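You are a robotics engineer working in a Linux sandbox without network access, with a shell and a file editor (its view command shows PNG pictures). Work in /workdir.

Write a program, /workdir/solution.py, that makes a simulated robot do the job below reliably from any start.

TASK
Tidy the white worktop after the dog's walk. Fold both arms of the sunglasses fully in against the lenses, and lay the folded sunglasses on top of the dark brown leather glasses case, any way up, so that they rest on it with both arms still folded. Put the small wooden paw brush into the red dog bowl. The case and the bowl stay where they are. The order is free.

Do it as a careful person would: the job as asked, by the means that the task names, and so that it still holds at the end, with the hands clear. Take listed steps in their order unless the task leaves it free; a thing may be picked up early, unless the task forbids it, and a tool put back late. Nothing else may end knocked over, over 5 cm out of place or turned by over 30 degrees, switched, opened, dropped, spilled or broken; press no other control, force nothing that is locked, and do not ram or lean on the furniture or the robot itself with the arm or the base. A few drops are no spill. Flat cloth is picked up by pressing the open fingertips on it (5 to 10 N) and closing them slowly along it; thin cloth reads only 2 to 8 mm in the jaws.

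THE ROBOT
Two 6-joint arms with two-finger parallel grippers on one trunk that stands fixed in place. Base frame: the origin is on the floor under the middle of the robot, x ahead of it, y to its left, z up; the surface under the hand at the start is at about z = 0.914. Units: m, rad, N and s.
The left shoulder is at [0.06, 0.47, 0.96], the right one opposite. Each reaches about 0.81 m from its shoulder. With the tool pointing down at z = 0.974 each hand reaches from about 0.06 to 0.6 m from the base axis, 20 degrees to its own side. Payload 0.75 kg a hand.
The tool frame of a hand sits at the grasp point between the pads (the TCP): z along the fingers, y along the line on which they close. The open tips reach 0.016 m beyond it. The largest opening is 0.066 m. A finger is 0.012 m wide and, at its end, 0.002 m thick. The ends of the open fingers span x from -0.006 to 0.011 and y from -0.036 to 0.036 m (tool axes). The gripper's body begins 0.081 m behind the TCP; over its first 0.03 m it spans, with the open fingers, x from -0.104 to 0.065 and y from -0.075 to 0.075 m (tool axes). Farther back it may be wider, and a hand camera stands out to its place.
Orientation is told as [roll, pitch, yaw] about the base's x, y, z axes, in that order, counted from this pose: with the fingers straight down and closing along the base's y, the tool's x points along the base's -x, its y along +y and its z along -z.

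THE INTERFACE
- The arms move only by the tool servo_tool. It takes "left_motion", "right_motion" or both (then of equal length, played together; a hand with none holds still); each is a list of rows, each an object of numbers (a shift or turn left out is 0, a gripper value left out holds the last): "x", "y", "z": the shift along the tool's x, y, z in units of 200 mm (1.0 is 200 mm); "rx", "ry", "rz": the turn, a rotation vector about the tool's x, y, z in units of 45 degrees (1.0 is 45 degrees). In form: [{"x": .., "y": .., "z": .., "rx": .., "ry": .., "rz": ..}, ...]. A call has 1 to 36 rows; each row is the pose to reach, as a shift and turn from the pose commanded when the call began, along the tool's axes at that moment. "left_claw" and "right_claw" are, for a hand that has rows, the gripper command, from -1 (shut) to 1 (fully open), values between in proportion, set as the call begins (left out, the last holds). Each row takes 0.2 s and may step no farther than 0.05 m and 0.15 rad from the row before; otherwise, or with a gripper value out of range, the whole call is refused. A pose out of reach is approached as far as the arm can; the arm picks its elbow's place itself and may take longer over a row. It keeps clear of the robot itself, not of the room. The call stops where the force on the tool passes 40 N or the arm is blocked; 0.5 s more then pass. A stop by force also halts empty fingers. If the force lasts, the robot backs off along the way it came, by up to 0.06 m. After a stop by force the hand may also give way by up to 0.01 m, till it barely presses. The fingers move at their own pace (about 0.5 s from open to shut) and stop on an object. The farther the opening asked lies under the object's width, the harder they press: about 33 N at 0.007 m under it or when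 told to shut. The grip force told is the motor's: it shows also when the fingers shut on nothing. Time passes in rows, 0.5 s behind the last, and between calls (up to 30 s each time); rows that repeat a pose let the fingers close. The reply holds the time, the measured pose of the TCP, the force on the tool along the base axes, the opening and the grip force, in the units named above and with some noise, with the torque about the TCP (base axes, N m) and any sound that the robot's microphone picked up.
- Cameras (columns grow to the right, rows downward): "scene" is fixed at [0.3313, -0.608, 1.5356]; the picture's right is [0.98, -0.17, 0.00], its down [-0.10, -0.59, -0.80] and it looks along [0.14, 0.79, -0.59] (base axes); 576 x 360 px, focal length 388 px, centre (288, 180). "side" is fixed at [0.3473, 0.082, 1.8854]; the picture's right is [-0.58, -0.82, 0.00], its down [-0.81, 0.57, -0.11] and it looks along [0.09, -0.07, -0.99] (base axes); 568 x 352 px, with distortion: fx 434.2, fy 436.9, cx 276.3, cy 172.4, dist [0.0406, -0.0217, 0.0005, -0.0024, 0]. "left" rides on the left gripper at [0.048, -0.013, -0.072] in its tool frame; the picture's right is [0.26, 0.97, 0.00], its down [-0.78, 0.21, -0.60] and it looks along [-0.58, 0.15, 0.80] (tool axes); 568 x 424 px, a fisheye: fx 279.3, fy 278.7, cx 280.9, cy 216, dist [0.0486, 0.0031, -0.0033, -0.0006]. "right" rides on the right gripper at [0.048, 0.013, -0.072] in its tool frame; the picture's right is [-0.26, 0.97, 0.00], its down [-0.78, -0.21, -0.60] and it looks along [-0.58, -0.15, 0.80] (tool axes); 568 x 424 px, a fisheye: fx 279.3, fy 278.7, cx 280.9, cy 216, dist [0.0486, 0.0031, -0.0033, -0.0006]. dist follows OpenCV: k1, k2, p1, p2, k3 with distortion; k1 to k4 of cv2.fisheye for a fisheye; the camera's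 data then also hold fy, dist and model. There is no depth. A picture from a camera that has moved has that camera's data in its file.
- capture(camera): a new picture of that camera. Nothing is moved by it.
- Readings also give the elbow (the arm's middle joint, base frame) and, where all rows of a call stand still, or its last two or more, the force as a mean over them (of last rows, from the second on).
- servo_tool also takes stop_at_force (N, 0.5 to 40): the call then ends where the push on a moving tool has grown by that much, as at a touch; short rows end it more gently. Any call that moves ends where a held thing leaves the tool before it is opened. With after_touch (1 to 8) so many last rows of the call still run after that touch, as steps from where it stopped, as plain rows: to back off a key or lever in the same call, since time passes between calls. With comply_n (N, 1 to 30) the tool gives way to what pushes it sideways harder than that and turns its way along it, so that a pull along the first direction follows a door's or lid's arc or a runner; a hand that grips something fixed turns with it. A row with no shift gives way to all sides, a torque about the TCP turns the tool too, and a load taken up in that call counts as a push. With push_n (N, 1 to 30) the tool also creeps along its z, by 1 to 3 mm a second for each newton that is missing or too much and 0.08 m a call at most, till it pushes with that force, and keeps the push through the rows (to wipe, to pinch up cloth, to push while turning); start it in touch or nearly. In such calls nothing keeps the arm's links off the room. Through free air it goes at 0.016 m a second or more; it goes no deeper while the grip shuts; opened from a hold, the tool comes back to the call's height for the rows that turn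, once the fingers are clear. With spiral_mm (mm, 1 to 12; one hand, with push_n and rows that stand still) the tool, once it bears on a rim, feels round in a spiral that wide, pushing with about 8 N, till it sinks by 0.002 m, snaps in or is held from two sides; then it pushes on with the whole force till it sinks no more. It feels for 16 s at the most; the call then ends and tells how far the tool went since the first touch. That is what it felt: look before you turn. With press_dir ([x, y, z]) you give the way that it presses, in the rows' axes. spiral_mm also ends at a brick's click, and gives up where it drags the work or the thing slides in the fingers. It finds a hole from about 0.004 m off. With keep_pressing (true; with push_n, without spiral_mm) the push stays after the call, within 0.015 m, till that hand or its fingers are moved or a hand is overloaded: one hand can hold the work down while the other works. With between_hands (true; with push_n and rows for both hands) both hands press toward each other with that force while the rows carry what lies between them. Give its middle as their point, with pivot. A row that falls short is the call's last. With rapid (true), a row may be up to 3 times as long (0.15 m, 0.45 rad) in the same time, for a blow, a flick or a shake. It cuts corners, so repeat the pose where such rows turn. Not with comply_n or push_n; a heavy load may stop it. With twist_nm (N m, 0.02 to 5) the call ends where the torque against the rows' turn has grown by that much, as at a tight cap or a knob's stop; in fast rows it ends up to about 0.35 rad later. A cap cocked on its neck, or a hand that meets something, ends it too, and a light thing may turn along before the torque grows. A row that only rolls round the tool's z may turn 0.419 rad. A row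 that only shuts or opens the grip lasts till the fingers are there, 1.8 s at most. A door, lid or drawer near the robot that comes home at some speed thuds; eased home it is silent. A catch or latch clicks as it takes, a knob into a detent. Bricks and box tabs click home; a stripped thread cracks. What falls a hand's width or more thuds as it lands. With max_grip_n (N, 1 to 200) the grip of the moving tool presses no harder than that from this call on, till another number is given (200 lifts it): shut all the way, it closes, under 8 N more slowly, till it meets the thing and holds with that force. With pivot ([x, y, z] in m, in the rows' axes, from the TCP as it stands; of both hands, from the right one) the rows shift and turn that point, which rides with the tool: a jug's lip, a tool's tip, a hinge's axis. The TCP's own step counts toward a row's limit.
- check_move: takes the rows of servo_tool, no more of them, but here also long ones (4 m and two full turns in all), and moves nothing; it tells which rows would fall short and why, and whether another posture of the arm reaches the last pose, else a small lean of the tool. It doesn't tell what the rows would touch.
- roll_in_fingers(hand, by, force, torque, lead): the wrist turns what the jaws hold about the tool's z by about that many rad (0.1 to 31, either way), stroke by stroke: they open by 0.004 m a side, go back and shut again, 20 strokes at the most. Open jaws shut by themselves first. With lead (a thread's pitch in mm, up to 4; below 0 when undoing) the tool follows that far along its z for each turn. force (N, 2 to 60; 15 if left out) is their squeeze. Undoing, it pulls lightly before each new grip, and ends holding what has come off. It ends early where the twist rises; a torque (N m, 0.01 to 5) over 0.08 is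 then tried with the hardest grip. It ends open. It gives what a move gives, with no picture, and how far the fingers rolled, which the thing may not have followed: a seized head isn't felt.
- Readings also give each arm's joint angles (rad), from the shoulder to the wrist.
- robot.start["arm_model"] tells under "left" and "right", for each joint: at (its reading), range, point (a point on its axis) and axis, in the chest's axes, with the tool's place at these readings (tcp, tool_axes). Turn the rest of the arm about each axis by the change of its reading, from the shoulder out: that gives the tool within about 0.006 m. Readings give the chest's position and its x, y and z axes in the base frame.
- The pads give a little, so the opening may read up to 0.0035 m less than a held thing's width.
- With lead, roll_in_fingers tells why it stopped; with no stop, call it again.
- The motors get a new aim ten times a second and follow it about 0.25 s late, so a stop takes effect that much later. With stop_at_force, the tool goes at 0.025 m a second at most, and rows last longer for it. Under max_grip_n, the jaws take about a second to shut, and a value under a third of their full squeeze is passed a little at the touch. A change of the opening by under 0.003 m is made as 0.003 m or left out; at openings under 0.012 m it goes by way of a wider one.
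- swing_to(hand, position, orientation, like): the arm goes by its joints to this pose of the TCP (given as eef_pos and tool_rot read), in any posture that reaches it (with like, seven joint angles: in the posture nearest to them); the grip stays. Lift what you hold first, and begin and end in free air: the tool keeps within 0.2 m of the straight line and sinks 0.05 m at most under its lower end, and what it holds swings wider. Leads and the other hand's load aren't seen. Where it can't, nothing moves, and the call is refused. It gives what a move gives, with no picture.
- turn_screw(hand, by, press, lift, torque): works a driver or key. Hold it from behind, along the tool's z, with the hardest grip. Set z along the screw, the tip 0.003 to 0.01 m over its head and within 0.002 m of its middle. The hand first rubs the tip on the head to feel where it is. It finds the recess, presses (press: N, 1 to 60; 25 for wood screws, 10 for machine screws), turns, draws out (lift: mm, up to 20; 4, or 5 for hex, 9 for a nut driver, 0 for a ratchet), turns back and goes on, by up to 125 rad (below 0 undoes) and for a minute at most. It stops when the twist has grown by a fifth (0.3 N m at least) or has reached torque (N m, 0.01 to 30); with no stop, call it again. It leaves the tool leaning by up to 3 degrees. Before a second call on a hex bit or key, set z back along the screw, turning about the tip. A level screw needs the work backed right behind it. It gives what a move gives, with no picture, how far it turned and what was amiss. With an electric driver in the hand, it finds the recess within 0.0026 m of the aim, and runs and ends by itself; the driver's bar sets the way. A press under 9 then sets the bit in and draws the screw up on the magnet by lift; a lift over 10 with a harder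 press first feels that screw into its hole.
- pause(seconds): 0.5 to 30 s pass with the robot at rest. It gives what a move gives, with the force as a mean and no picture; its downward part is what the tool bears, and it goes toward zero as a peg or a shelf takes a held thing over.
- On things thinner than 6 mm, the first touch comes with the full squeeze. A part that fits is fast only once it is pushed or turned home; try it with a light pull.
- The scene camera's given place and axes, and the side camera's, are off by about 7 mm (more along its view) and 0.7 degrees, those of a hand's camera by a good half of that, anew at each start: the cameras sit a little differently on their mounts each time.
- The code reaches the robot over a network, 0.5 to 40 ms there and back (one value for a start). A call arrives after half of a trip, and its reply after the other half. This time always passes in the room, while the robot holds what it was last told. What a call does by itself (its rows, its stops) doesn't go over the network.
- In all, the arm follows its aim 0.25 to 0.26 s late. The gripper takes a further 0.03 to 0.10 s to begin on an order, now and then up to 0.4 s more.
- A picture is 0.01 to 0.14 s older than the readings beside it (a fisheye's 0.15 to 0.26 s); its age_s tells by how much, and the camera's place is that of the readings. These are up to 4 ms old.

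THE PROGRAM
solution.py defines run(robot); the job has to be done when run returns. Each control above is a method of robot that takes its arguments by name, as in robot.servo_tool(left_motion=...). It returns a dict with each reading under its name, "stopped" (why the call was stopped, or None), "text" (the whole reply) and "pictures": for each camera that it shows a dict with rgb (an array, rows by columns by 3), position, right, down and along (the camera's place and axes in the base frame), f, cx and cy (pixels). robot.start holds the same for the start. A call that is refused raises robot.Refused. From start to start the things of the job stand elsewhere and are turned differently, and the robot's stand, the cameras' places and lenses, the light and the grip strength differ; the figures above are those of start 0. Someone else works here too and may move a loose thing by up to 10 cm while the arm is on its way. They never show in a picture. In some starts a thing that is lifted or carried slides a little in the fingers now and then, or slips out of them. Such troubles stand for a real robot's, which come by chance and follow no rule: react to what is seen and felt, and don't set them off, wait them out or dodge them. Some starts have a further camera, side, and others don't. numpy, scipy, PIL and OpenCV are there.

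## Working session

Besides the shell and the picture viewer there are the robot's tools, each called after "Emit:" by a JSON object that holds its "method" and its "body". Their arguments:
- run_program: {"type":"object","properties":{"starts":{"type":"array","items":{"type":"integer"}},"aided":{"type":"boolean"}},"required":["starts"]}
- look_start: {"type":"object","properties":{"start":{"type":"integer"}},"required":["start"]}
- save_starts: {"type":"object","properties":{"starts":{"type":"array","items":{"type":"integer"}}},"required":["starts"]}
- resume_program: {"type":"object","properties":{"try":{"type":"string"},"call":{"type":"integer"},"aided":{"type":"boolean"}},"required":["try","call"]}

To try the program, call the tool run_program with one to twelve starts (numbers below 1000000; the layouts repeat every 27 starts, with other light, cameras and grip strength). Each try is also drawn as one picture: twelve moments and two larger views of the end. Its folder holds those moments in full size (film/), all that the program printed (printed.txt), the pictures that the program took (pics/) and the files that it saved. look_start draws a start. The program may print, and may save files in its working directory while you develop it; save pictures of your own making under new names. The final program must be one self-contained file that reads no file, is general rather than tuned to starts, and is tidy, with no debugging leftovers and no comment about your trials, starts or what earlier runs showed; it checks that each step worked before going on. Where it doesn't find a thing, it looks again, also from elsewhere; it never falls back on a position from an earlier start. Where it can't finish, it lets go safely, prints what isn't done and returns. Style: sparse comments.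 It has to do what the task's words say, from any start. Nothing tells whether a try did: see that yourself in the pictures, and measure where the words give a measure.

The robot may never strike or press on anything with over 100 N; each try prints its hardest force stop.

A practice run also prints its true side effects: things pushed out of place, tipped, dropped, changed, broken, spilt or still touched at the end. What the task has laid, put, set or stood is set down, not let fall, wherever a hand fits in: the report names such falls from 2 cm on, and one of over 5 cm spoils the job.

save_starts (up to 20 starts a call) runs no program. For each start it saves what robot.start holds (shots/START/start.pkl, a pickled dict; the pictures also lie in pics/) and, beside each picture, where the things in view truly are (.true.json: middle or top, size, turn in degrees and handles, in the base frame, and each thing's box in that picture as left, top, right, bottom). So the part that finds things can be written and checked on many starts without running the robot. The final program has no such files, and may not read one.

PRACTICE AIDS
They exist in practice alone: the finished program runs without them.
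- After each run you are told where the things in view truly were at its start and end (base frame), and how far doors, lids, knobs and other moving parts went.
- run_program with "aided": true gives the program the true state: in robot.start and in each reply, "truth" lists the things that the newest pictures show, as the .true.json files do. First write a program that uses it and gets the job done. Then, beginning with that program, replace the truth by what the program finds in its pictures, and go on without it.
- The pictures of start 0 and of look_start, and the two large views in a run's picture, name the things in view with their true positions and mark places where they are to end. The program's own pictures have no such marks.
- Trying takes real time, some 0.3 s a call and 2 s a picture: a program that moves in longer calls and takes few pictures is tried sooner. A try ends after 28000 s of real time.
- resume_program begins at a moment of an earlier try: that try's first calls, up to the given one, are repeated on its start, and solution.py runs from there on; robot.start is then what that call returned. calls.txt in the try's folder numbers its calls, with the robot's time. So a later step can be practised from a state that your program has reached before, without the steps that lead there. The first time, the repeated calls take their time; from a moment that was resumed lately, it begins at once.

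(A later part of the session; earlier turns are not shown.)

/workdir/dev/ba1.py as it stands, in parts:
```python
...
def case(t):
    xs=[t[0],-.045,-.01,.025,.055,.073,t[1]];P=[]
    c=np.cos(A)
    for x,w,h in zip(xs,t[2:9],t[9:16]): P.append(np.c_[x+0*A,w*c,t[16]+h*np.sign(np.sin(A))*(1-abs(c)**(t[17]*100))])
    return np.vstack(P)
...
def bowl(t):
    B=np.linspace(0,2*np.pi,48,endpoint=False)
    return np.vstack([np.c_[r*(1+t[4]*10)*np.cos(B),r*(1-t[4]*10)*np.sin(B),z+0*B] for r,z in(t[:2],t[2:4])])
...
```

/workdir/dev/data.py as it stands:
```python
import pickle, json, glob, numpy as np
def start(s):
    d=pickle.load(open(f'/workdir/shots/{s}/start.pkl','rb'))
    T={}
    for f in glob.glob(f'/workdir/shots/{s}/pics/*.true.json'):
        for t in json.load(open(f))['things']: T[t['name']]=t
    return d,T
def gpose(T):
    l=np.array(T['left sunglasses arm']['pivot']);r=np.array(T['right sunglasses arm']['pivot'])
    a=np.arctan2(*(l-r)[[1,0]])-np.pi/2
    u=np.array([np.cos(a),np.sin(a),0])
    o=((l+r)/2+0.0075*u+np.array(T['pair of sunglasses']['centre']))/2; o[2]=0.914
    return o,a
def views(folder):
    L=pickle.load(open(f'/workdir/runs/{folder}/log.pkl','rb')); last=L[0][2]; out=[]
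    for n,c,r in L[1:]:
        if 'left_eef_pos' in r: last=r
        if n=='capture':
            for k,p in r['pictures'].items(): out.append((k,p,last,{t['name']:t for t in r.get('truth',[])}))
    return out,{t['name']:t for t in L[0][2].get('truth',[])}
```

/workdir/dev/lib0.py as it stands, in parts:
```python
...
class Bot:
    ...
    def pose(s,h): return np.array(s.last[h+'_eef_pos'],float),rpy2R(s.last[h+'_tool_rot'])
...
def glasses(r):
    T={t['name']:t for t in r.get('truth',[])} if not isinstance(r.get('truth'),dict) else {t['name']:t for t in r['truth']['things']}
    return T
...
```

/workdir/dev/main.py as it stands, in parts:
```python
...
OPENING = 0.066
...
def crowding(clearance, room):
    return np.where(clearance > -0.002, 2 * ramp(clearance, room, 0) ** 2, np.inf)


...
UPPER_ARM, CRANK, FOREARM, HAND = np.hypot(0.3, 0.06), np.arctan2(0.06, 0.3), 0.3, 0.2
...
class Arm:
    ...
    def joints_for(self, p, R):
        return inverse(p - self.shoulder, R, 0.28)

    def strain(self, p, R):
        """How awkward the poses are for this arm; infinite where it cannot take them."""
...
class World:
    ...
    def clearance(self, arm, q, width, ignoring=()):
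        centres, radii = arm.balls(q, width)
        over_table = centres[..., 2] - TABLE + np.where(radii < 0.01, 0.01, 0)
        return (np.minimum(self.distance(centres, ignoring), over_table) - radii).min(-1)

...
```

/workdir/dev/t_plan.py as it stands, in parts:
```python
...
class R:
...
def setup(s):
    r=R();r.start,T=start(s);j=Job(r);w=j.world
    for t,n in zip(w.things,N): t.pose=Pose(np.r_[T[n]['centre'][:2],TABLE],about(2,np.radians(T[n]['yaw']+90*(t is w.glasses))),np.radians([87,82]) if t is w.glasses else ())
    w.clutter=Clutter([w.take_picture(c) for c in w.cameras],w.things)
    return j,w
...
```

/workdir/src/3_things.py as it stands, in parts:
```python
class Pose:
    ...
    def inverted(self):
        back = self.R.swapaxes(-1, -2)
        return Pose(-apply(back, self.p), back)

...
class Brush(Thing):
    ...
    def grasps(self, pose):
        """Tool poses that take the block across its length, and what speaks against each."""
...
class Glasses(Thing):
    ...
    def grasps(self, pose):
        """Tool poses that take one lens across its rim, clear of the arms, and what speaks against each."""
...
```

```bash
cd /workdir && cat > dev/t_hard.py <<'EOF'
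import sys;sys.path.insert(0,'dev')
from t_plan import *
D=np.load('dev/phantom.npy');b=D[:,4]-CRANK
print([round(float(np.percentile((abs(D[:,8])*(b*b+.42**2)/b)[D[:,0]==j],97)),1) for j in np.unique(D[:,0])])
for s in (0,27,2,29,4,31,21):
    j,w=setup(s);t=w.brush;tools,odd=t.grasps(t.pose)
    print(s,t.pose.p.round(3),round(np.degrees(t.pose.yaw)),'bowl',w.bowl.pose.p[:2],'case',w.case.pose.p[:2],'gl',w.glasses.pose.p[:2])
    for a in j.arms:
        st=a.strain(tools.p,tools.R);cl=w.clearance(a,a.joints_for(tools.p,tools.R),OPENING,[t]);d=t.pose.p-a.shoulder
        tot=odd+st+crowding(cl,.012);i=np.argmin(tot) if np.isfinite(tot.min()) else np.argmin(odd+st)
        g=t.pose.inverted()@tools[i]
        print('  ',a.name,f'r {np.hypot(*d[:2]):.3f} dir {np.degrees(np.arctan2(d[1],d[0])):.0f} n {np.isfinite(st).sum()} {np.isfinite(tot).sum()} odd {odd[i]:.1f} strain {st[i]:.1f} clear {cl[i]:.3f}',(g.p*1e3).round(),g.R[:,1].round(2),g.R[:,2].round(2))
EOF
python dev/t_hard.py
```

```text
[30.1, 29.1, 30.7, 30.2, 31.9, 28.1, 31.3, 29.1, 30.4, 28.7]
0 [ 0.627 -0.003  0.914] 82 bowl [0.545 0.192] case [ 0.422 -0.01 ] gl [ 0.514 -0.171]
   right r 0.735 dir 39 n 73 71 odd 1.9 strain 0.9 clear 0.010 [-17.   2.  30.] [ 0.18  0.97 -0.14] [ 0.76 -0.23 -0.62]
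   left r 0.738 dir -40 n 23 7 odd 4.6 strain 1.0 clear 0.012 [-11.   4.  31.] [ 0.49 -0.82  0.28] [-0.58 -0.55 -0.6 ]
27 [ 0.627 -0.003  0.914] 82 bowl [0.545 0.192] case [ 0.422 -0.01 ] gl [ 0.514 -0.171]
   right r 0.735 dir 39 n 73 71 odd 1.9 strain 0.9 clear 0.010 [-17.   2.  30.] [ 0.18  0.97 -0.14] [ 0.76 -0.23 -0.62]
   left r 0.739 dir -40 n 23 7 odd 4.6 strain 1.0 clear 0.012 [-11.   4.  31.] [ 0.49 -0.82  0.28] [-0.58 -0.55 -0.6 ]
2 [ 0.606 -0.07   0.914] -56 bowl [0.55  0.152] case [ 0.461 -0.02 ] gl [ 0.507 -0.165]
   right r 0.677 dir 36 n 96 73 odd 3.3 strain 0.6 clear 0.013 [ 1. -4. 36.] [-0.32 -0.85 -0.41] [-0.41  0.51 -0.75]
   left r 0.768 dir -45 n 27 0 odd 2.0 strain 0.6 clear -0.012 [-30.  -1.  30.] [-0.    0.99  0.14] [ 0.78  0.09 -0.62]
29 [ 0.606 -0.07   0.914] -56 bowl [0.55  0.152] case [ 0.461 -0.02 ] gl [ 0.507 -0.165]
   right r 0.677 dir 36 n 96 73 odd 3.3 strain 0.6 clear 0.013 [ 1. -4. 36.] [-0.32 -0.85 -0.41] [-0.41  0.51 -0.75]
   left r 0.768 dir -45 n 26 0 odd 2.0 strain 0.6 clear -0.012 [-30.  -1.  30.] [-0.    0.99  0.14] [ 0.78  0.09 -0.62]
4 [ 0.599 -0.036  0.914] -97 bowl [0.622 0.158] case [ 0.48 -0.03] gl [ 0.524 -0.177]
   right r 0.692 dir 39 n 291 25 odd 3.1 strain 0.4 clear 0.002 [29.  1. 32.] [-0.34 -0.9   0.28] [-0.71  0.05 -0.7 ]
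   left r 0.739 dir -43 n 30 0 odd 3.3 strain 0.6 clear -0.017 [-16.  -3.  31.] [-0.34  0.9   0.28] [ 0.67  0.44 -0.6 ]
31 [ 0.599 -0.036  0.914] -97 bowl [0.622 0.158] case [ 0.48 -0.03] gl [ 0.524 -0.177]
   right r 0.692 dir 39 n 290 25 odd 3.1 strain 0.4 clear 0.002 [29.  1. 32.] [-0.34 -0.9   0.28] [-0.71  0.05 -0.7 ]
   left r 0.739 dir -43 n 29 0 odd 3.3 strain 0.6 clear -0.017 [-16.  -3.  31.] [-0.34  0.9   0.28] [ 0.67  0.44 -0.6 ]
21 [0.583 0.032 0.914] 65 bowl [0.455 0.231] case [0.447 0.065] gl [ 0.475 -0.089]
   right r 0.725 dir 44 n 211 105 odd 1.6 strain 0.3 clear 0.008 [-17.  -1.  30.] [0.   0.99 0.14] [ 0.78  0.09 -0.62]
   left r 0.682 dir -40 n 107 25 odd 2.9 strain 0.8 clear 0.005 [26.  3. 36.] [ 0.16 -0.9   0.41] [-0.36 -0.44 -0.82]
```

```bash
cd /workdir && ls && wc -l src/*.py && cat solution.py
```

```text
dev
old
pics
runs
shots
solution.py
src
start0
  121 src/1_base.py
  113 src/2_picture.py
  380 src/3_things.py
  241 src/4_arm.py
  173 src/5_world.py
  201 src/6_hands.py
  135 src/7_job.py
 1364 total
import sys
sys.path.insert(0,'/workdir/dev')
from hook import *
dropper('sunglasses',4)
def run(robot): session(robot,M.run)
```

```bash
cd /workdir && cat src/1_base.py src/2_*.py
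```

```text
"""Fold the sunglasses, lay them on their case and put the paw brush into the dog bowl."""
import collections
import contextlib
import copy
import itertools

import cv2
import numpy as np
from scipy.spatial.transform import Rotation

TRIES = 3
TABLE = 0.914
UP = np.array([0.0, 0.0, 1.0])
DOWN_TOOL = np.diag([-1.0, 1.0, -1.0])
OPENING = 0.066
TIP = np.array([0.003, 0.0, 0.0165])

# A finger in tool axes, y counted from its pad: the edges that the hand camera sees, and its root.
FINGER_EDGE = np.array([[18.3, 22.5, -34.4], [7.9, 0.3, 17.0], [-1.9, 0.0, 16.3], [-26.6, 6.7, -52.4]]) / 1000
FINGER_BLADE = np.vstack([FINGER_EDGE, [[0.019, 0.0045, -0.038], [-0.03, 0.007, -0.058]]])
FINGER_ROOT = np.array([[x, y, z] for x in (-20, 19) for y, z in
                        ((4.5, -36), (27, -37), (32, -46), (29, -57), (26, -75), (4, -75))]) / 1000

# Balls (x, y, z, radius) that cover a finger, and the gripper's body with some room to spare.
FINGER_BALLS = np.array([[x, y, z, radius] for xs, y, z, radius in (
    ((0, 6), 2, 15, 2), ((-1, 6.5), 2.5, 11, 2.5), ((-2.5, 7), 3, 6, 3), ((-4, 7), 4.5, -2, 4.5), ((-6, 7), 8, -14, 7),
    ((-9, 8), 12, -30, 10), ((-12, 5), 17, -52, 15)) for x in xs]) / 1000
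BODY_BALLS = np.array([[0, -50, -105, 42], [0, 0, -105, 42], [0, 50, -105, 42], [46, -13, -86, 30], [46, 13, -86, 30],
                       [-75, 0, -110, 42], [-80, 0, -140, 45], [0, 0, -150, 50], [0, 0, -200, 50]]) / 1000

CELL = 0.004
GRID = np.stack(np.meshgrid(np.arange(0.1, 0.9, CELL), np.arange(-0.56, 0.62, CELL), indexing="ij"), -1)


class Setback(Exception):
    """A step did not work and has to be taken up afresh."""


def unit(v):
    return v / (np.linalg.norm(v, axis=-1, keepdims=True) + 1e-12)


def ramp(value, start, end):
    return np.clip((value - start) / (end - start), 0, None)


def turn(vector):
    return Rotation.from_rotvec(vector).as_matrix()


def turn_of(matrix):
    return Rotation.from_matrix(matrix).as_rotvec()


def about(axis, angle):
    angle = np.asarray(angle, float)
    i, j = (axis + 1) % 3, (axis + 2) % 3
    m = np.zeros(angle.shape + (3, 3))
    m[..., axis, axis] = 1
    m[..., i, i] = m[..., j, j] = np.cos(angle)
    m[..., j, i] = np.sin(angle)
    m[..., i, j] = -np.sin(angle)
    return m


def apply(matrix, vector):
    return (matrix @ np.asarray(vector)[..., None])[..., 0]


def along_segments(corners, shares):
    """Points at the given shares of each segment of a polyline, and the directions there."""
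    points = [a + np.outer(t, b - a) for a, b, t in zip(corners, corners[1:], shares)]
    ways = [np.tile(unit(b - a), (len(t), 1)) for a, b, t in zip(corners, corners[1:], shares)]
    return np.vstack(points), np.vstack(ways)


def evenly(n):
    return (np.arange(n) + 0.5) / n


def silhouette(cloud, eye, n=48):
    """Points and directions round the outline of a convex body as seen from the eye."""
    sight = unit(cloud.mean(0) - eye)
    across = unit(np.cross([0.3, 1.0, 0.1], sight))
    rel = cloud - eye
    flat = np.c_[rel @ across, rel @ np.cross(sight, across)] / np.maximum(rel @ sight, 1e-3)[:, None]
    first = cv2.convexHull(flat.astype(np.float32), returnPoints=False)[:, 0]
    second = np.roll(first, -1)
    length = np.linalg.norm(flat[second] - flat[first], axis=1)
    run = np.r_[0, np.cumsum(length)]
    at = evenly(n) * run[-1]
    k = np.searchsorted(run, at) - 1
    step = cloud[second[k]] - cloud[first[k]]
    return cloud[first[k]] + step * ((at - run[k]) / length[k])[:, None], unit(step)


def box_distance(points, low, high):
    gap = np.maximum(np.asarray(low) - points, points - np.asarray(high))
    return np.linalg.norm(np.maximum(gap, 0), axis=-1) + np.minimum(gap.max(-1), 0)


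def polyline_distance(points, corners):
    rel, ways = points[..., None, :] - corners[:-1], np.diff(corners, axis=0)
    shares = np.clip((rel * ways).sum(-1) / (ways * ways).sum(-1), 0, 1)
    return np.linalg.norm(rel - shares[..., None] * ways, axis=-1).min(-1)


def combinations(*values):
    return np.array(list(itertools.product(*values))).T


def crowding(clearance, room):
    return np.where(clearance > -0.002, 2 * ramp(clearance, room, 0) ** 2, np.inf)


def finger_balls(width):
    finger = FINGER_BALLS + [0, width / 2, 0, 0]
    return np.vstack([finger, finger * [1, -1, 1, 1]])


BALL = unit(np.array([corner for corner in itertools.product((-1, 0, 1), repeat=3) if any(corner)]))


def sample(image, pixels):
    pixels = np.asarray(pixels, np.float32)
    flat = pixels.reshape(len(pixels), -1, 2)
    out = cv2.remap(image, flat[..., 0], flat[..., 1], cv2.INTER_LINEAR)
    return out.reshape(pixels.shape[:-1])


class Picture:
    """A picture, its camera and the colour cues that tell the things from the worktop."""

    def __init__(self, data):
        self.rgb = np.asarray(data["rgb"])
        self.p = np.array(data["position"], float)
        u, _, v = np.linalg.svd(np.array([data["right"], data["down"], data["along"]], float).T)
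        self.R = u @ v
        self.focal = np.array([data["f"], data.get("fy", data["f"])])
        self.centre = np.array([data["cx"], data["cy"]])
        self.fisheye = data.get("model") == "fisheye"
        self.dist = np.r_[np.array(data.get("dist", []), float), np.zeros(5)][:5]
        rows, columns = np.indices(self.rgb.shape[:2])
        self.free = np.zeros(rows.shape, np.float32)
        self.free[3:-3, 3:-3] = 1
        if self.fisheye:
            self.free[np.hypot(columns - self.centre[0], rows - self.centre[1]) > 1.125 * self.focal[0]] = 0
        self.cues = self.colour_cues()

    def colour_cues(self):
        rgb = cv2.GaussianBlur(self.rgb.astype(np.float32), (0, 0), 0.7)
        area = GRID[50:150:2, 30:250:2]
        pixels = self.project(np.dstack([area, np.full(area.shape[:2], TABLE)]))
        colours = np.dstack([sample(c, pixels) for c in cv2.split(rgb)])[sample(self.free, pixels) > 0.99]
        if len(colours) < 100:
            colours = rgb[::4, ::4].reshape(-1, 3)
        grey = colours.min(1)
        low, high = np.percentile(grey, [80, 96])
        white = np.maximum(np.median(colours[(grey >= low) & (grey <= high)], 0), 10)
        r, g, b = cv2.split(rgb / white)
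        light = (r + g + b) / 3
        dark = 1 - np.sqrt(np.minimum(np.maximum(r, light), 0.9) / 0.9)
        warmth = (r - b) / (light + 0.1)
        return {
            "light": light,
            "colour": (np.maximum(np.maximum(r, g), b) - np.minimum(np.minimum(r, g), b)) / (light + 0.3),
            "dark": dark,
            "brown": np.minimum(0.5 * dark + 2 * np.minimum(warmth, 0.22), 2.5 * dark) * np.clip(3.5 - 5 * warmth, 0, 1),
            "tan": np.clip(2.2 * np.minimum(g - b, 2 * (r - g) + 0.1) / (light + 0.3), 0, 1),
            "red": np.clip(2 * (r - 1.4 * np.maximum(g, b)) / (r + 0.3), 0, 1),
        }

    def project(self, points):
        x, y, z = np.moveaxis((np.asarray(points) - self.p) @ self.R, -1, 0)
        if self.fisheye:
            radius = np.hypot(x, y) + 1e-12
            angle = np.minimum(np.arctan2(radius, z), 1.5)
            scale = angle * np.polyval(np.r_[self.dist[3::-1], 1], angle ** 2) / radius
            return np.stack([x * scale, y * scale], -1) * self.focal + self.centre
        z = np.maximum(z, np.hypot(x, y) / 1.3 + 1e-9)
        x, y = x / z, y / z
        k1, k2, p1, p2, k3 = self.dist
        r2 = x * x + y * y
        scale = np.polyval([k3, k2, k1, 1], r2)
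        return np.stack([x * scale + 2 * p1 * x * y + p2 * (r2 + 2 * x * x),
                         y * scale + 2 * p2 * x * y + p1 * (r2 + 2 * y * y)], -1) * self.focal + self.centre

    def hide(self, cloud):
        if (unit(cloud - self.p) @ self.R[:, 2]).max() < 0.4:
            return
        outline = self.project(silhouette(cloud, self.p, 96)[0]).round().astype(np.int32)
        cv2.fillPoly(self.free, [outline], 0)
        cv2.polylines(self.free, [outline], True, 0, 9)

    def shows(self, pixels):
        return sample(self.free, pixels) > 0.99

    def from_above(self, cue, height):
        pixels = self.project(np.dstack([GRID, np.full(GRID.shape[:2], TABLE + height)]))
        return sample(self.cues[cue], pixels), self.shows(pixels)

    def normals(self, points, ways):
        pixels = self.project(points)
        way = unit(self.project(points + 1e-4 * ways) - pixels)
        return pixels, way[:, ::-1] * [1, -1]

    def seek(self, cue, pixels, normals, reach, widths=None):
        """Offset and strength of the best edge (with widths: thin line) along each normal."""
        steps = np.arange(-reach - 7, reach + 7.1, 0.5)
        line = pixels[:, None] + steps[None, :, None] * normals[:, None]
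        aside = (normals[:, ::-1] * [-1, 1])[:, None]
        cut = sum(sample(self.cues[cue], line + k * aside) for k in (-1, 0, 1)) / 3
        i = np.arange(14, len(steps) - 14)
        rows = np.arange(len(pixels))[:, None]
        if widths is None:
            answer = (cut[:, i - 2] + cut[:, i - 3] - cut[:, i + 2] - cut[:, i + 3]) / 2
        else:
            k = np.clip(np.round(widths + 3), 3, 14).astype(int)[:, None]
            middle = (cut[rows, i - k // 3] + cut[:, i] + cut[rows, i + k // 3]) / 3
            one, other = cut[rows, i - k], cut[rows, i + k]
            answer = middle - (one + other) / 2 - 0.3 * abs(one - other)
        best = np.argmax(answer * (1 - 0.3 * (steps[i] / reach) ** 2), 1).clip(1, len(i) - 2)
        before, peak, after = (answer[rows[:, 0], best + k] for k in (-1, 0, 1))
        offset = steps[i][best] + 0.25 * np.clip((before - after) / np.minimum(before + after - 2 * peak, -1e-6), -2, 2)
        return offset, peak * (self.shows(pixels) & self.shows(pixels + offset[:, None] * normals))

    def slopes(self, points, normals, motions):
        """How far each point moves along its normal in the picture for each of the motions."""
        moved = self.project(points + 1e-5 * motions) - self.project(points)
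        return (moved * normals).sum(-1).T / 1e-5


def rigid_motions(arms):
    return np.array([np.broadcast_to(e, arms.shape) for e in np.eye(3)] + [np.cross(e, arms) for e in np.eye(3)])
```

```bash
cd /workdir && cat src/3_things.py
```

```text
class Pose:
    """Where a thing lies, how far its hinges are turned, and how well a picture bears that out."""

    def __init__(self, p, R, folds=()):
        self.p, self.R, self.folds = np.array(p, float), np.array(R, float), np.array(folds, float)
        self.seen = self.support = self.contrast = 0.0
        self.arms_seen, self.noise = np.zeros(2), None

    def outer(self, points):
        return np.asarray(points) @ self.R.T + self.p

    def inner(self, points):
        return (points - self.p) @ self.R

    def __matmul__(self, other):
        return Pose(self.p + apply(self.R, other.p), self.R @ other.R, other.folds)

    def __getitem__(self, index):
        return Pose(self.p[index], self.R[index], self.folds)

    def inverted(self):
        back = self.R.swapaxes(-1, -2)
        return Pose(-apply(back, self.p), back)

    def moved(self, step):
        return Pose(self.p + step[:3], turn(step[3:]) @ self.R, self.folds)

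    def shifted(self, shift):
        return Pose(self.p + shift, self.R, self.folds)

    def step_to(self, other):
        return np.r_[other.p - self.p, turn_of(other.R @ self.R.T)]

    @property
    def yaw(self):
        return np.arctan2(self.R[1, 0], self.R[0, 0])

    @property
    def good(self):
        return self.seen > 0.2 and self.support > 0.9 - 0.25 * self.seen and self.contrast > 0.55

    @property
    def score(self):
        return (self.support + self.contrast) * min(1.0, 0.4 + self.seen)


def ranked(poses):
    return sorted((pose for pose in poses if pose.good), key=lambda pose: -pose.score)


class Thing:
    """A convex thing of one colour that is found by its outline."""

    name = cue = cloud = low = high = None
    level, size, roughness, yaw_noise = 0.3, 0.08, 0.0007, 0.005
    viewing_distance = 0.1
    rests = ((np.eye(3), 0.0),)
    yaws = np.radians(np.arange(0, 180, 15))

    def __init__(self):
        self.pose = self.sighting = None
        self.missed = self.lost = True
        self.leeway = 0.15
        self.hull = np.array(list(itertools.product(*np.linspace(self.low, self.high, 4).T)))

    def nudge(self, step):
        if self.pose is not None:
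            self.pose = self.pose.moved(step)

    def nearest_rest(self, pose):
        return max(self.rests, key=lambda rest: rest[0][2] @ pose.R[2])

    def at_rest(self, pose):
        """The nearest pose in which the thing lies flat on the worktop."""
        rest, height = self.nearest_rest(pose)
        return Pose(np.r_[pose.p[:2], TABLE + height], about(2, Pose(pose.p, pose.R @ rest.T).yaw) @ rest, pose.folds)

    def distance(self, points):
        return box_distance(self.pose.inner(points), self.low, self.high)

    def footprint(self, x, y):
        return np.maximum(abs(x) - self.high[0], abs(y) - self.high[1])

    def outline(self, eye):
        return silhouette(self.cloud, eye)

    def view_costs(self, eyes):
        return 0.0

    def matches(self, picture, pose, reach):
        """Slopes, offsets and validity of the outline's matches in the picture."""
        points, ways = self.outline(pose.inner(picture.p))
        points = pose.outer(points)
        pixels, normals = picture.normals(points, ways @ pose.R.T)
        offset, strength = picture.seek(self.cue, pixels, normals, reach)
        shown = picture.shows(pixels)
        scale = picture.focal[0] / np.linalg.norm(points - picture.p, axis=1)
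        pose.seen = shown.mean()
        if shown.any():
            pose.support = ((strength > 0.08) & (abs(offset) < 1.2 + self.roughness * scale))[shown].mean()
            aside = normals * np.maximum(0.007 * scale, 3)[:, None]
            inside, outside = (sample(picture.cues[self.cue], pixels + k * aside) > self.level for k in (-0.7, 1.3))
            pose.contrast = inside[shown].mean() - (outside & picture.shows(pixels + 1.3 * aside))[shown].mean()
        slopes = picture.slopes(points, normals, rigid_motions(points - pose.p))
        return np.pad(slopes, ((0, 0), (0, len(pose.folds)))), offset, strength > 0.1

    def fit(self, picture, guess, slack=0.015, tilt=0.05):
        pose = Pose(guess.p, guess.R, guess.folds)
        prior = np.r_[0.03, 0.03, 0.003 + 0.15 * tilt, tilt, tilt, 0.3, np.full(len(pose.folds), 0.1)] ** -2.0
        first = np.clip(slack * picture.focal[0] / np.linalg.norm(pose.p - picture.p), 3, 30)
        for reach in np.r_[np.geomspace(first, 3, 6), 3, 3].round():
            slopes, offset, valid = self.matches(picture, pose, reach)
            if valid.sum() < 6:
                pose.support = 0.0
                return pose
            weighted = slopes * (valid / (1 + (2.5 * offset / reach) ** 2) ** 2)[:, None]
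            normal = weighted.T @ slopes
            gone = np.r_[pose.p - guess.p, turn_of(pose.R @ guess.R.T), pose.folds - guess.folds]
            stiff = prior * (reach / 3) ** 2
            step = np.linalg.solve(normal + np.diag(stiff), weighted.T @ offset - stiff * gone)
            pose.p, pose.R, pose.folds = pose.p + step[:3], turn(step[3:6]) @ pose.R, pose.folds + step[6:]
        hinges = np.linalg.inv(normal[6:, 6:] + np.diag(prior[6:]))
        information = normal[:6, :6] - normal[:6, 6:] @ hinges @ normal[6:, :6]
        sight = np.r_[pose.p - picture.p, 0, 0, 0]
        pixel = np.linalg.norm(sight) / picture.focal[0]
        pose.noise = (np.linalg.inv(information + 0.1 * np.diag(prior[:6]))
                      + np.outer(sight, sight) * (0.005 + 0.5 * pixel / self.size) ** 2
                      + np.diag(np.r_[np.full(3, 0.6 * self.roughness + 0.4 * pixel), 0.015, 0.015, self.yaw_noise] ** 2))
        return pose

    def guesses(self, middle, yaw):
        for rest, height in self.rests:
            R = about(2, yaw) @ rest
            aside = R @ (np.add(self.low, self.high) / 2)
            yield Pose(np.r_[middle - aside[:2], TABLE + height], R)

    def search(self, picture):
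        """Fits at the places where the view from above looks most like the thing, the best first."""
        cue, shown = picture.from_above(self.cue, self.cloud[:, 2].mean())
        layers = np.dstack([shown & (cue > self.level), shown]).astype(np.float32)
        n = int((np.hypot(*self.high[:2]) + 0.02) / CELL)
        x, y = np.mgrid[-n:n + 1, -n:n + 1] * CELL
        scores = []
        for yaw in self.yaws:
            gap = self.footprint(x * np.cos(yaw) + y * np.sin(yaw), y * np.cos(yaw) - x * np.sin(yaw))
            inside, ring = (cv2.filter2D(layers, -1, np.float32(m / m.sum()), borderType=cv2.BORDER_CONSTANT)
                            for m in (gap < -0.002, (gap > 0.005) & (gap < 0.02)))
            scores.append(inside[..., 0] / (0.8 * inside[..., 1] + 0.2) - ring[..., 0] / (ring[..., 1] + 0.01))
        best, which = np.max(scores, 0), np.argmax(scores, 0)
        found = []
        for _ in range(3):
            cell = np.unravel_index(best.argmax(), best.shape)
            if best[cell] < 0.35:
                break
            found += [self.fit(picture, guess) for guess in self.guesses(GRID[cell], self.yaws[which[cell]])]
            best[np.linalg.norm(GRID - GRID[cell], axis=-1) < 0.04] = 0
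        return ranked(found)


LEANS = np.arange(-0.15, 0.95, 0.15)
ROUND = np.linspace(0, 2 * np.pi, 24, endpoint=False)


def lean_cost(lean):
    return (lean / 0.9) ** 4 + 0.3 * lean ** 2


def kept_above(poses, level):
    """The tool poses, raised where a corner of an open fingertip would be under the level."""
    corners = TIP + combinations((-0.005, 0.005), (-OPENING / 2, OPENING / 2), (0,)).T
    lowest = poses.p[:, 2] + (poses.R[:, 2] @ corners.T).min(1)
    return poses.shifted(np.outer(np.maximum(level - lowest, 0), UP))


class Case(Thing):
    name, cue, level = "glasses case", "brown", 0.35
    low, high = (-0.08, -0.038, 0.0), (0.08, 0.038, 0.033)
    top, hover = np.array([-0.008, 0.0, 0.032]), 0.025
    rests = ((np.eye(3), 0.0), (about(2, np.pi), 0.0))
    cloud = np.array([[x, width * np.cos(a), 16.5 + height * np.sign(np.sin(a)) * (1 - abs(np.cos(a)) ** 4.2)]
                      for x, width, height in ((-78.8, 36.5, 13.8), (-45, 37.8, 16.1), (-10, 38, 15.5), (25, 37.2, 13.4),
                                               (55, 35, 9.7), (73, 30.6, 5.3), (81.7, 21.9, 0.5))
                      for a in ROUND]) / 1000

    def bears(self, thing):
        lying = self.pose.inverted() @ thing.pose
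        return (abs(lying.outer(thing.middle) - self.top - 0.01 * UP) < [0.035, 0.02, 0.02]).all() and abs(lying.R[2, 2]) > 0.85


class Brush(Thing):
    name, cue, size = "paw brush", "tan", 0.04
    low, high = (-0.0475, -0.018, 0.0), (0.0475, 0.018, 0.034)
    middle, release, held_widths = np.array([0.0, 0.0, 0.023]), 0.052, (0.012, 0.05)
    approach = 0.037
    rests = ((np.eye(3), 0.0), (about(0, np.pi), 0.034), (about(0, np.pi / 2), 0.018), (about(0, -np.pi / 2), 0.018))
    cloud = np.array([[34.4 * np.sign(np.cos(a)) + radius * np.cos(a), 5.3 * np.sign(np.sin(a)) + radius * np.sin(a), z]
                      for z, radius in ((13.7, 8), (15.1, 11.2), (18.3, 12.6), (30.8, 12.6), (32.9, 11.7), (33.8, 9.6))
                      for a in ROUND + np.pi / 24]) / 1000

    def grasps(self, pose):
        """Tool poses that take the block across its length, and what speaks against each."""
        flip, lean, roll, skew, shift = combinations(
            (0, np.pi), LEANS, np.linspace(-0.42, 0.42, 7), np.linspace(-0.54, 0.54, 7), np.linspace(-0.026, 0.026, 5))
        R = pose.R @ self.nearest_rest(pose)[0].T @ about(2, flip + skew) @ about(0, roll) @ about(1, -lean) @ DOWN_TOOL
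        p = pose.outer(self.middle + np.outer(shift, [1, 0, 0])) + apply(R, 0.009 * UP - TIP)
        cost = lean_cost(lean) + (roll / 0.3) ** 2 + (skew / 0.35) ** 2 + (shift / 0.035) ** 2
        return kept_above(Pose(p, R), TABLE + 0.006), cost


class Bowl(Thing):
    name, cue, roughness, yaw_noise = "dog bowl", "red", 0.002, 10.0
    low, high = (-0.095, -0.095, 0.0), (0.095, 0.095, 0.056)
    floor, hover, viewing_distance = 0.01, 0.068, 0.16
    yaws = (0.0,)
    cloud = np.array([[radius * np.cos(a), radius * np.sin(a), z] for radius, z in ((91.5, 8.1), (75.1, 54.0))
                      for a in np.r_[ROUND, ROUND + np.pi / 24]]) / 1000

    def footprint(self, x, y):
        return np.hypot(x, y) - 0.088

    def bears(self, thing):
        x, y, z = thing.pose.outer(thing.hull.mean(0)) - self.pose.p
        return np.hypot(x, y) < 0.04 and z < 0.05

    def distance(self, points):
        rel = points - self.pose.p
        radius, z = np.hypot(rel[..., 0], rel[..., 1]), rel[..., 2]
        depth = np.clip(self.high[2] - z, 0, None)
        wall = 0.93 * (abs(radius - 0.073) - 0.003 - 0.37 * depth)
        above = z - self.high[2]
        return np.minimum(np.where(above > 0, np.hypot(np.maximum(wall, 0), above), wall),
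                          np.maximum(z - self.floor, radius - 0.08))


class Glasses(Thing):
    """Axes: x from the brow to the cheek, y along the front, z the way that the open arms point."""

    name, cue, level = "sunglasses", "dark", 0.27
    low, high = (-0.029, -0.075, 0.0), (0.037, 0.075, 0.025)
    middle, release, held_widths = np.array([0.0, 0.0, 0.005]), OPENING, (0.05, 0.0615)
    approach = 0.025
    rests = ((np.eye(3), 0.0), (about(1, np.pi + 0.25), 0.019))
    sides = (1, -1)
    lens, radius = np.array([0.0005, 0.0395, 0.004]), 0.0281
    hinge, hinge_axis = np.array([-0.0075, 0.073, 0.010]), unit(np.array([1.0, 0.0, -0.02]))
    arm = np.array([[-7.5, 73, 10], [-1.8, 72.3, 97], [9, 68.5, 118], [33, 63.7, 139.5]]) / 1000
    bridge = np.array([[-9.8, 12, 3.4], [-13.4, 6, 2], [-13.4, -6, 2], [-9.8, -12, 3.4]]) / 1000
    rim = radius * np.c_[np.cos(ROUND), -np.sin(ROUND), -0.036 * np.cos(ROUND)]
    cloud = np.vstack([rim + lens, rim + lens * [1, -1, 1]])
    rim_ways = np.tile(unit(np.roll(rim, -1, 0) - np.roll(rim, 1, 0)), (2, 1))
    front = np.concatenate([(cloud, rim_ways), along_segments(bridge, [evenly(2)] * 3)], 1)

    def footprint(self, x, y):
        return np.hypot(x, abs(y) - self.lens[1]) - self.radius

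    def outline(self, eye):
        return self.cloud, self.rim_ways * np.sign(eye[2])

    def view_costs(self, eyes):
        """The lenses have to face the camera, and the arms have to show from the side."""
        return 40 * (ramp(abs(unit(self.pose.inner(eyes))[:, ::2]), np.array([0.55, 0.65]), 0) ** 2).sum(1)

    def guesses(self, middle, yaw):
        folds = (0, 0) if self.pose is None else self.pose.folds
        return [Pose(np.r_[middle, TABLE], about(2, yaw + half), folds) for half in (0, np.pi)]

    def arm_corners(self, side, fold):
        hinge = self.hinge * [1, side, 1]
        return (self.arm * [1, side, 1] - hinge) @ turn(side * fold * self.hinge_axis).T + hinge

    def arm_wire(self, side, fold):
        return np.array(along_segments(self.arm_corners(side, fold), [evenly(14) ** 1.3]))

    def arm_distance(self, pose, points, k):
        return polyline_distance(pose.inner(points), self.arm_corners(self.sides[k], pose.folds[k])) - 0.002

    def distance(self, points):
        front = box_distance(self.pose.inner(points), self.low, (0.029, 0.075, 0.009))
        return np.min([front] + [self.arm_distance(self.pose, points, k) for k in (0, 1)], 0)

    def grasps(self, pose):
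        """Tool poses that take one lens across its rim, clear of the arms, and what speaks against each."""
        side, flip, lean, skew = combinations(self.sides, (0, np.pi), LEANS, np.arange(-0.1, 0.8, 0.17))
        upright = about(1, np.pi * (pose.R[2, 2] < 0))
        R = pose.R @ about(2, np.pi / 2 + flip - side * skew) @ upright @ about(1, -lean) @ DOWN_TOOL
        p = pose.outer(self.lens * np.c_[side * side, side, side * side]) + apply(R, 0.005 * UP - TIP)
        poses = kept_above(Pose(p, R), TABLE + 0.0005)
        balls = finger_balls(2 * self.radius)
        centres = poses.p[:, None] + balls[:, :3] @ R.swapaxes(1, 2)
        clearance = np.min([self.arm_distance(pose, centres, k) - balls[:, 3] for k in (0, 1)], (0, 2))
        return poses, lean_cost(lean) + ((skew - 0.2) / 0.6) ** 2 + crowding(clearance, 0.007)

    def stop(self, k):
        """The angle at which the arm meets the lens, or the other arm if that is folded."""
        return np.radians(82 if self.pose.folds[1 - k] > max(1.3, self.pose.folds[k]) else 87)

    @property
    def open_arms(self):
        """The arms that are not folded in yet, the lower one first."""
        folds = self.pose.folds
        return [k for k in ((0, 1) if folds[0] > folds[1] - 0.1 else (1, 0)) if folds[k] < self.stop(k) - 0.075]

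    def sweep(self, k, R):
        """Poses of the tool, turned by R, in which the shut fingers push the arm round its hinge to its stop."""
        side, start = self.sides[k], self.pose.folds[k] - 0.3
        angles = np.linspace(start, self.stop(k) + 0.035, 2 + int((1.5 - start) / 0.075))
        along, out = np.moveaxis((about(0, side * angles) * [1, side, 1])[..., [2, 1]], -1, 0)
        edges = along_segments(FINGER_EDGE, [evenly(60)] * 3)[0]
        edges = (np.vstack([edges, edges * [1, -1, 1]]) - TIP) @ R.T + [0.008, 0, 0]
        touching = edges[abs(edges[:, 0]) < 0.001]
        depth = out @ touching.T
        touch = touching[depth.argmin(1)] * [0, 1, 1]
        middle = touching.mean(0) * [0, 1, 1]
        wire = self.hinge * [1, side, 1] + [0.0045, 0, 0] + 0.075 * along
        tip = wire + [0.008, 0, 0] - middle + out * (0.001 - ((touch - middle) * out).sum(1))[:, None]
        return Pose(tip - R @ TIP, np.broadcast_to(R, (len(tip), 3, 3)))

    def seek_wire(self, picture, pose, wire, reach):
        points = pose.outer(wire[0])
        pixels, normals = picture.normals(points, wire[1] @ pose.R.T)
        scale = picture.focal[0] / np.linalg.norm(points - picture.p, axis=1)
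        offset, strength = picture.seek("tan", pixels, normals, reach, 0.0022 * scale)
        fitting = (strength > 0.03) / (1 + (offset / (0.6 + 0.0007 * scale)) ** 4)
        return points, normals, offset, strength > 0.04, fitting, picture.shows(pixels)

    def matches(self, picture, pose, reach):
        """From afar the dark lenses are matched, from near by the golden wire."""
        if not picture.fisheye:
            return super().matches(picture, pose, reach)
        wires = [self.front, *map(self.arm_wire, self.sides, pose.folds)]
        front, *arms = np.repeat(np.eye(3, dtype=bool), [wire.shape[1] for wire in wires], 1)
        points, normals, offset, valid, fitting, shown = self.seek_wire(picture, pose, np.hstack(wires), reach)
        swings = [np.cross(side * pose.R @ self.hinge_axis, points - pose.outer(self.hinge * [1, side, 1])) * arm[:, None]
                  for side, arm in zip(self.sides, arms)]
        pose.support, *pose.arms_seen = (fitting[part].sum() / max(shown[part].sum(), 5) for part in (front, *arms))
        pose.seen, pose.contrast = shown[front].mean(), 0.6 + 0.5 * fitting[len(self.cloud):].mean()
        return picture.slopes(points, normals, np.vstack([rigid_motions(points - pose.p), swings])), offset, valid

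    def fit(self, picture, guess, slack=0.015, tilt=0.05):
        pose = super().fit(picture, guess, slack, tilt)
        if picture.fisheye and pose.support > 0.4:
            folds = np.radians(np.arange(-1, 89))
            for k, side in enumerate(self.sides):
                wires = np.hstack([self.arm_wire(side, fold) for fold in folds])
                fitting, shown = np.reshape(self.seek_wire(picture, pose, wires, 3)[4:], (2, len(folds), -1)).sum(2)
                evidence = fitting / (shown + 3)
                pose.folds[k] = folds[evidence.argmax()] if evidence.max() > 0.4 else guess.folds[k]
            pose = super().fit(picture, pose, 0.002, tilt)
        pose.arms_seen = np.array(pose.arms_seen) * (abs(unit(pose.inner(picture.p))[0]) > 0.3)
        pose.folds = np.where(pose.arms_seen > 0.6, pose.folds, guess.folds)
        return pose

    def search(self, picture):
        found = super().search(picture)
        if not found and picture.fisheye and self.pose is not None and np.linalg.norm(self.pose.p - picture.p) < 0.35:
            found = ranked(self.fit(picture, guess, 0.005, 0.3) for guess in self.tumbled_guesses(picture))
        return found

    def tumbled_guesses(self, picture, n=30000):
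        """Breeds poses, any way up and near the last known one, in which the frame covers golden lines."""
        gold = cv2.morphologyEx(cv2.blur(picture.cues["tan"], (3, 3)), cv2.MORPH_TOPHAT, np.ones((11, 11)))
        gold = (gold > 0.07) & (gold > 0.6 * cv2.dilate(gold, np.ones((7, 7)))) & (picture.free > 0)
        gaps = cv2.distanceTransform(np.uint8(~gold), cv2.DIST_L2, 3)
        gaps *= np.linalg.norm(self.pose.p - picture.p) / picture.focal[0]
        wire = np.vstack([self.front[0], *(arm[0, ::2] for arm in map(self.arm_wire, self.sides, self.pose.folds))])
        rng, family = np.random.default_rng(0), np.arange(n)
        yaw, pitch, roll = rng.normal(0, [0.7, 0.25, 0.6], (n, 3)).T
        p = np.c_[rng.normal(self.pose.p[:2], 0.025, (n, 2)), TABLE + rng.uniform(0, 0.055, n)]
        R = about(2, self.pose.yaw + yaw) @ about(0, pitch) @ about(1, roll + np.pi * (family % 3 == 0))
        for blur, kept in zip(np.geomspace(0.007, 0.0015, 9), (600, 400, 300, 200, 120, 70, 40, 15, 4)):
            cover = np.float32(np.where(picture.free, 1 / (1 + (2 * gaps / blur) ** 2), 0.4))
            score = sample(cover, picture.project(p[:, None] + wire @ R.swapaxes(1, 2))).mean(1)
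            order = np.argsort(0.6 * ramp(abs((unit(picture.p - p) * R[..., 2]).sum(1)), 0.7, 0) ** 2 - score)
            best = order[np.sort(np.unique(family[order], return_index=True)[1])[:kept]]
            poses, family = Pose(p[best], R[best], self.pose.folds), best.repeat(9000 // kept)
            steps = rng.normal(0, blur * np.array([1, 1, 1, 35, 35, 25]), (len(family), 6)) * rng.random((len(family), 1))
            p, R = p[family] + steps[:, :3], turn(steps[:, 3:]) @ R[family]
        return poses
```

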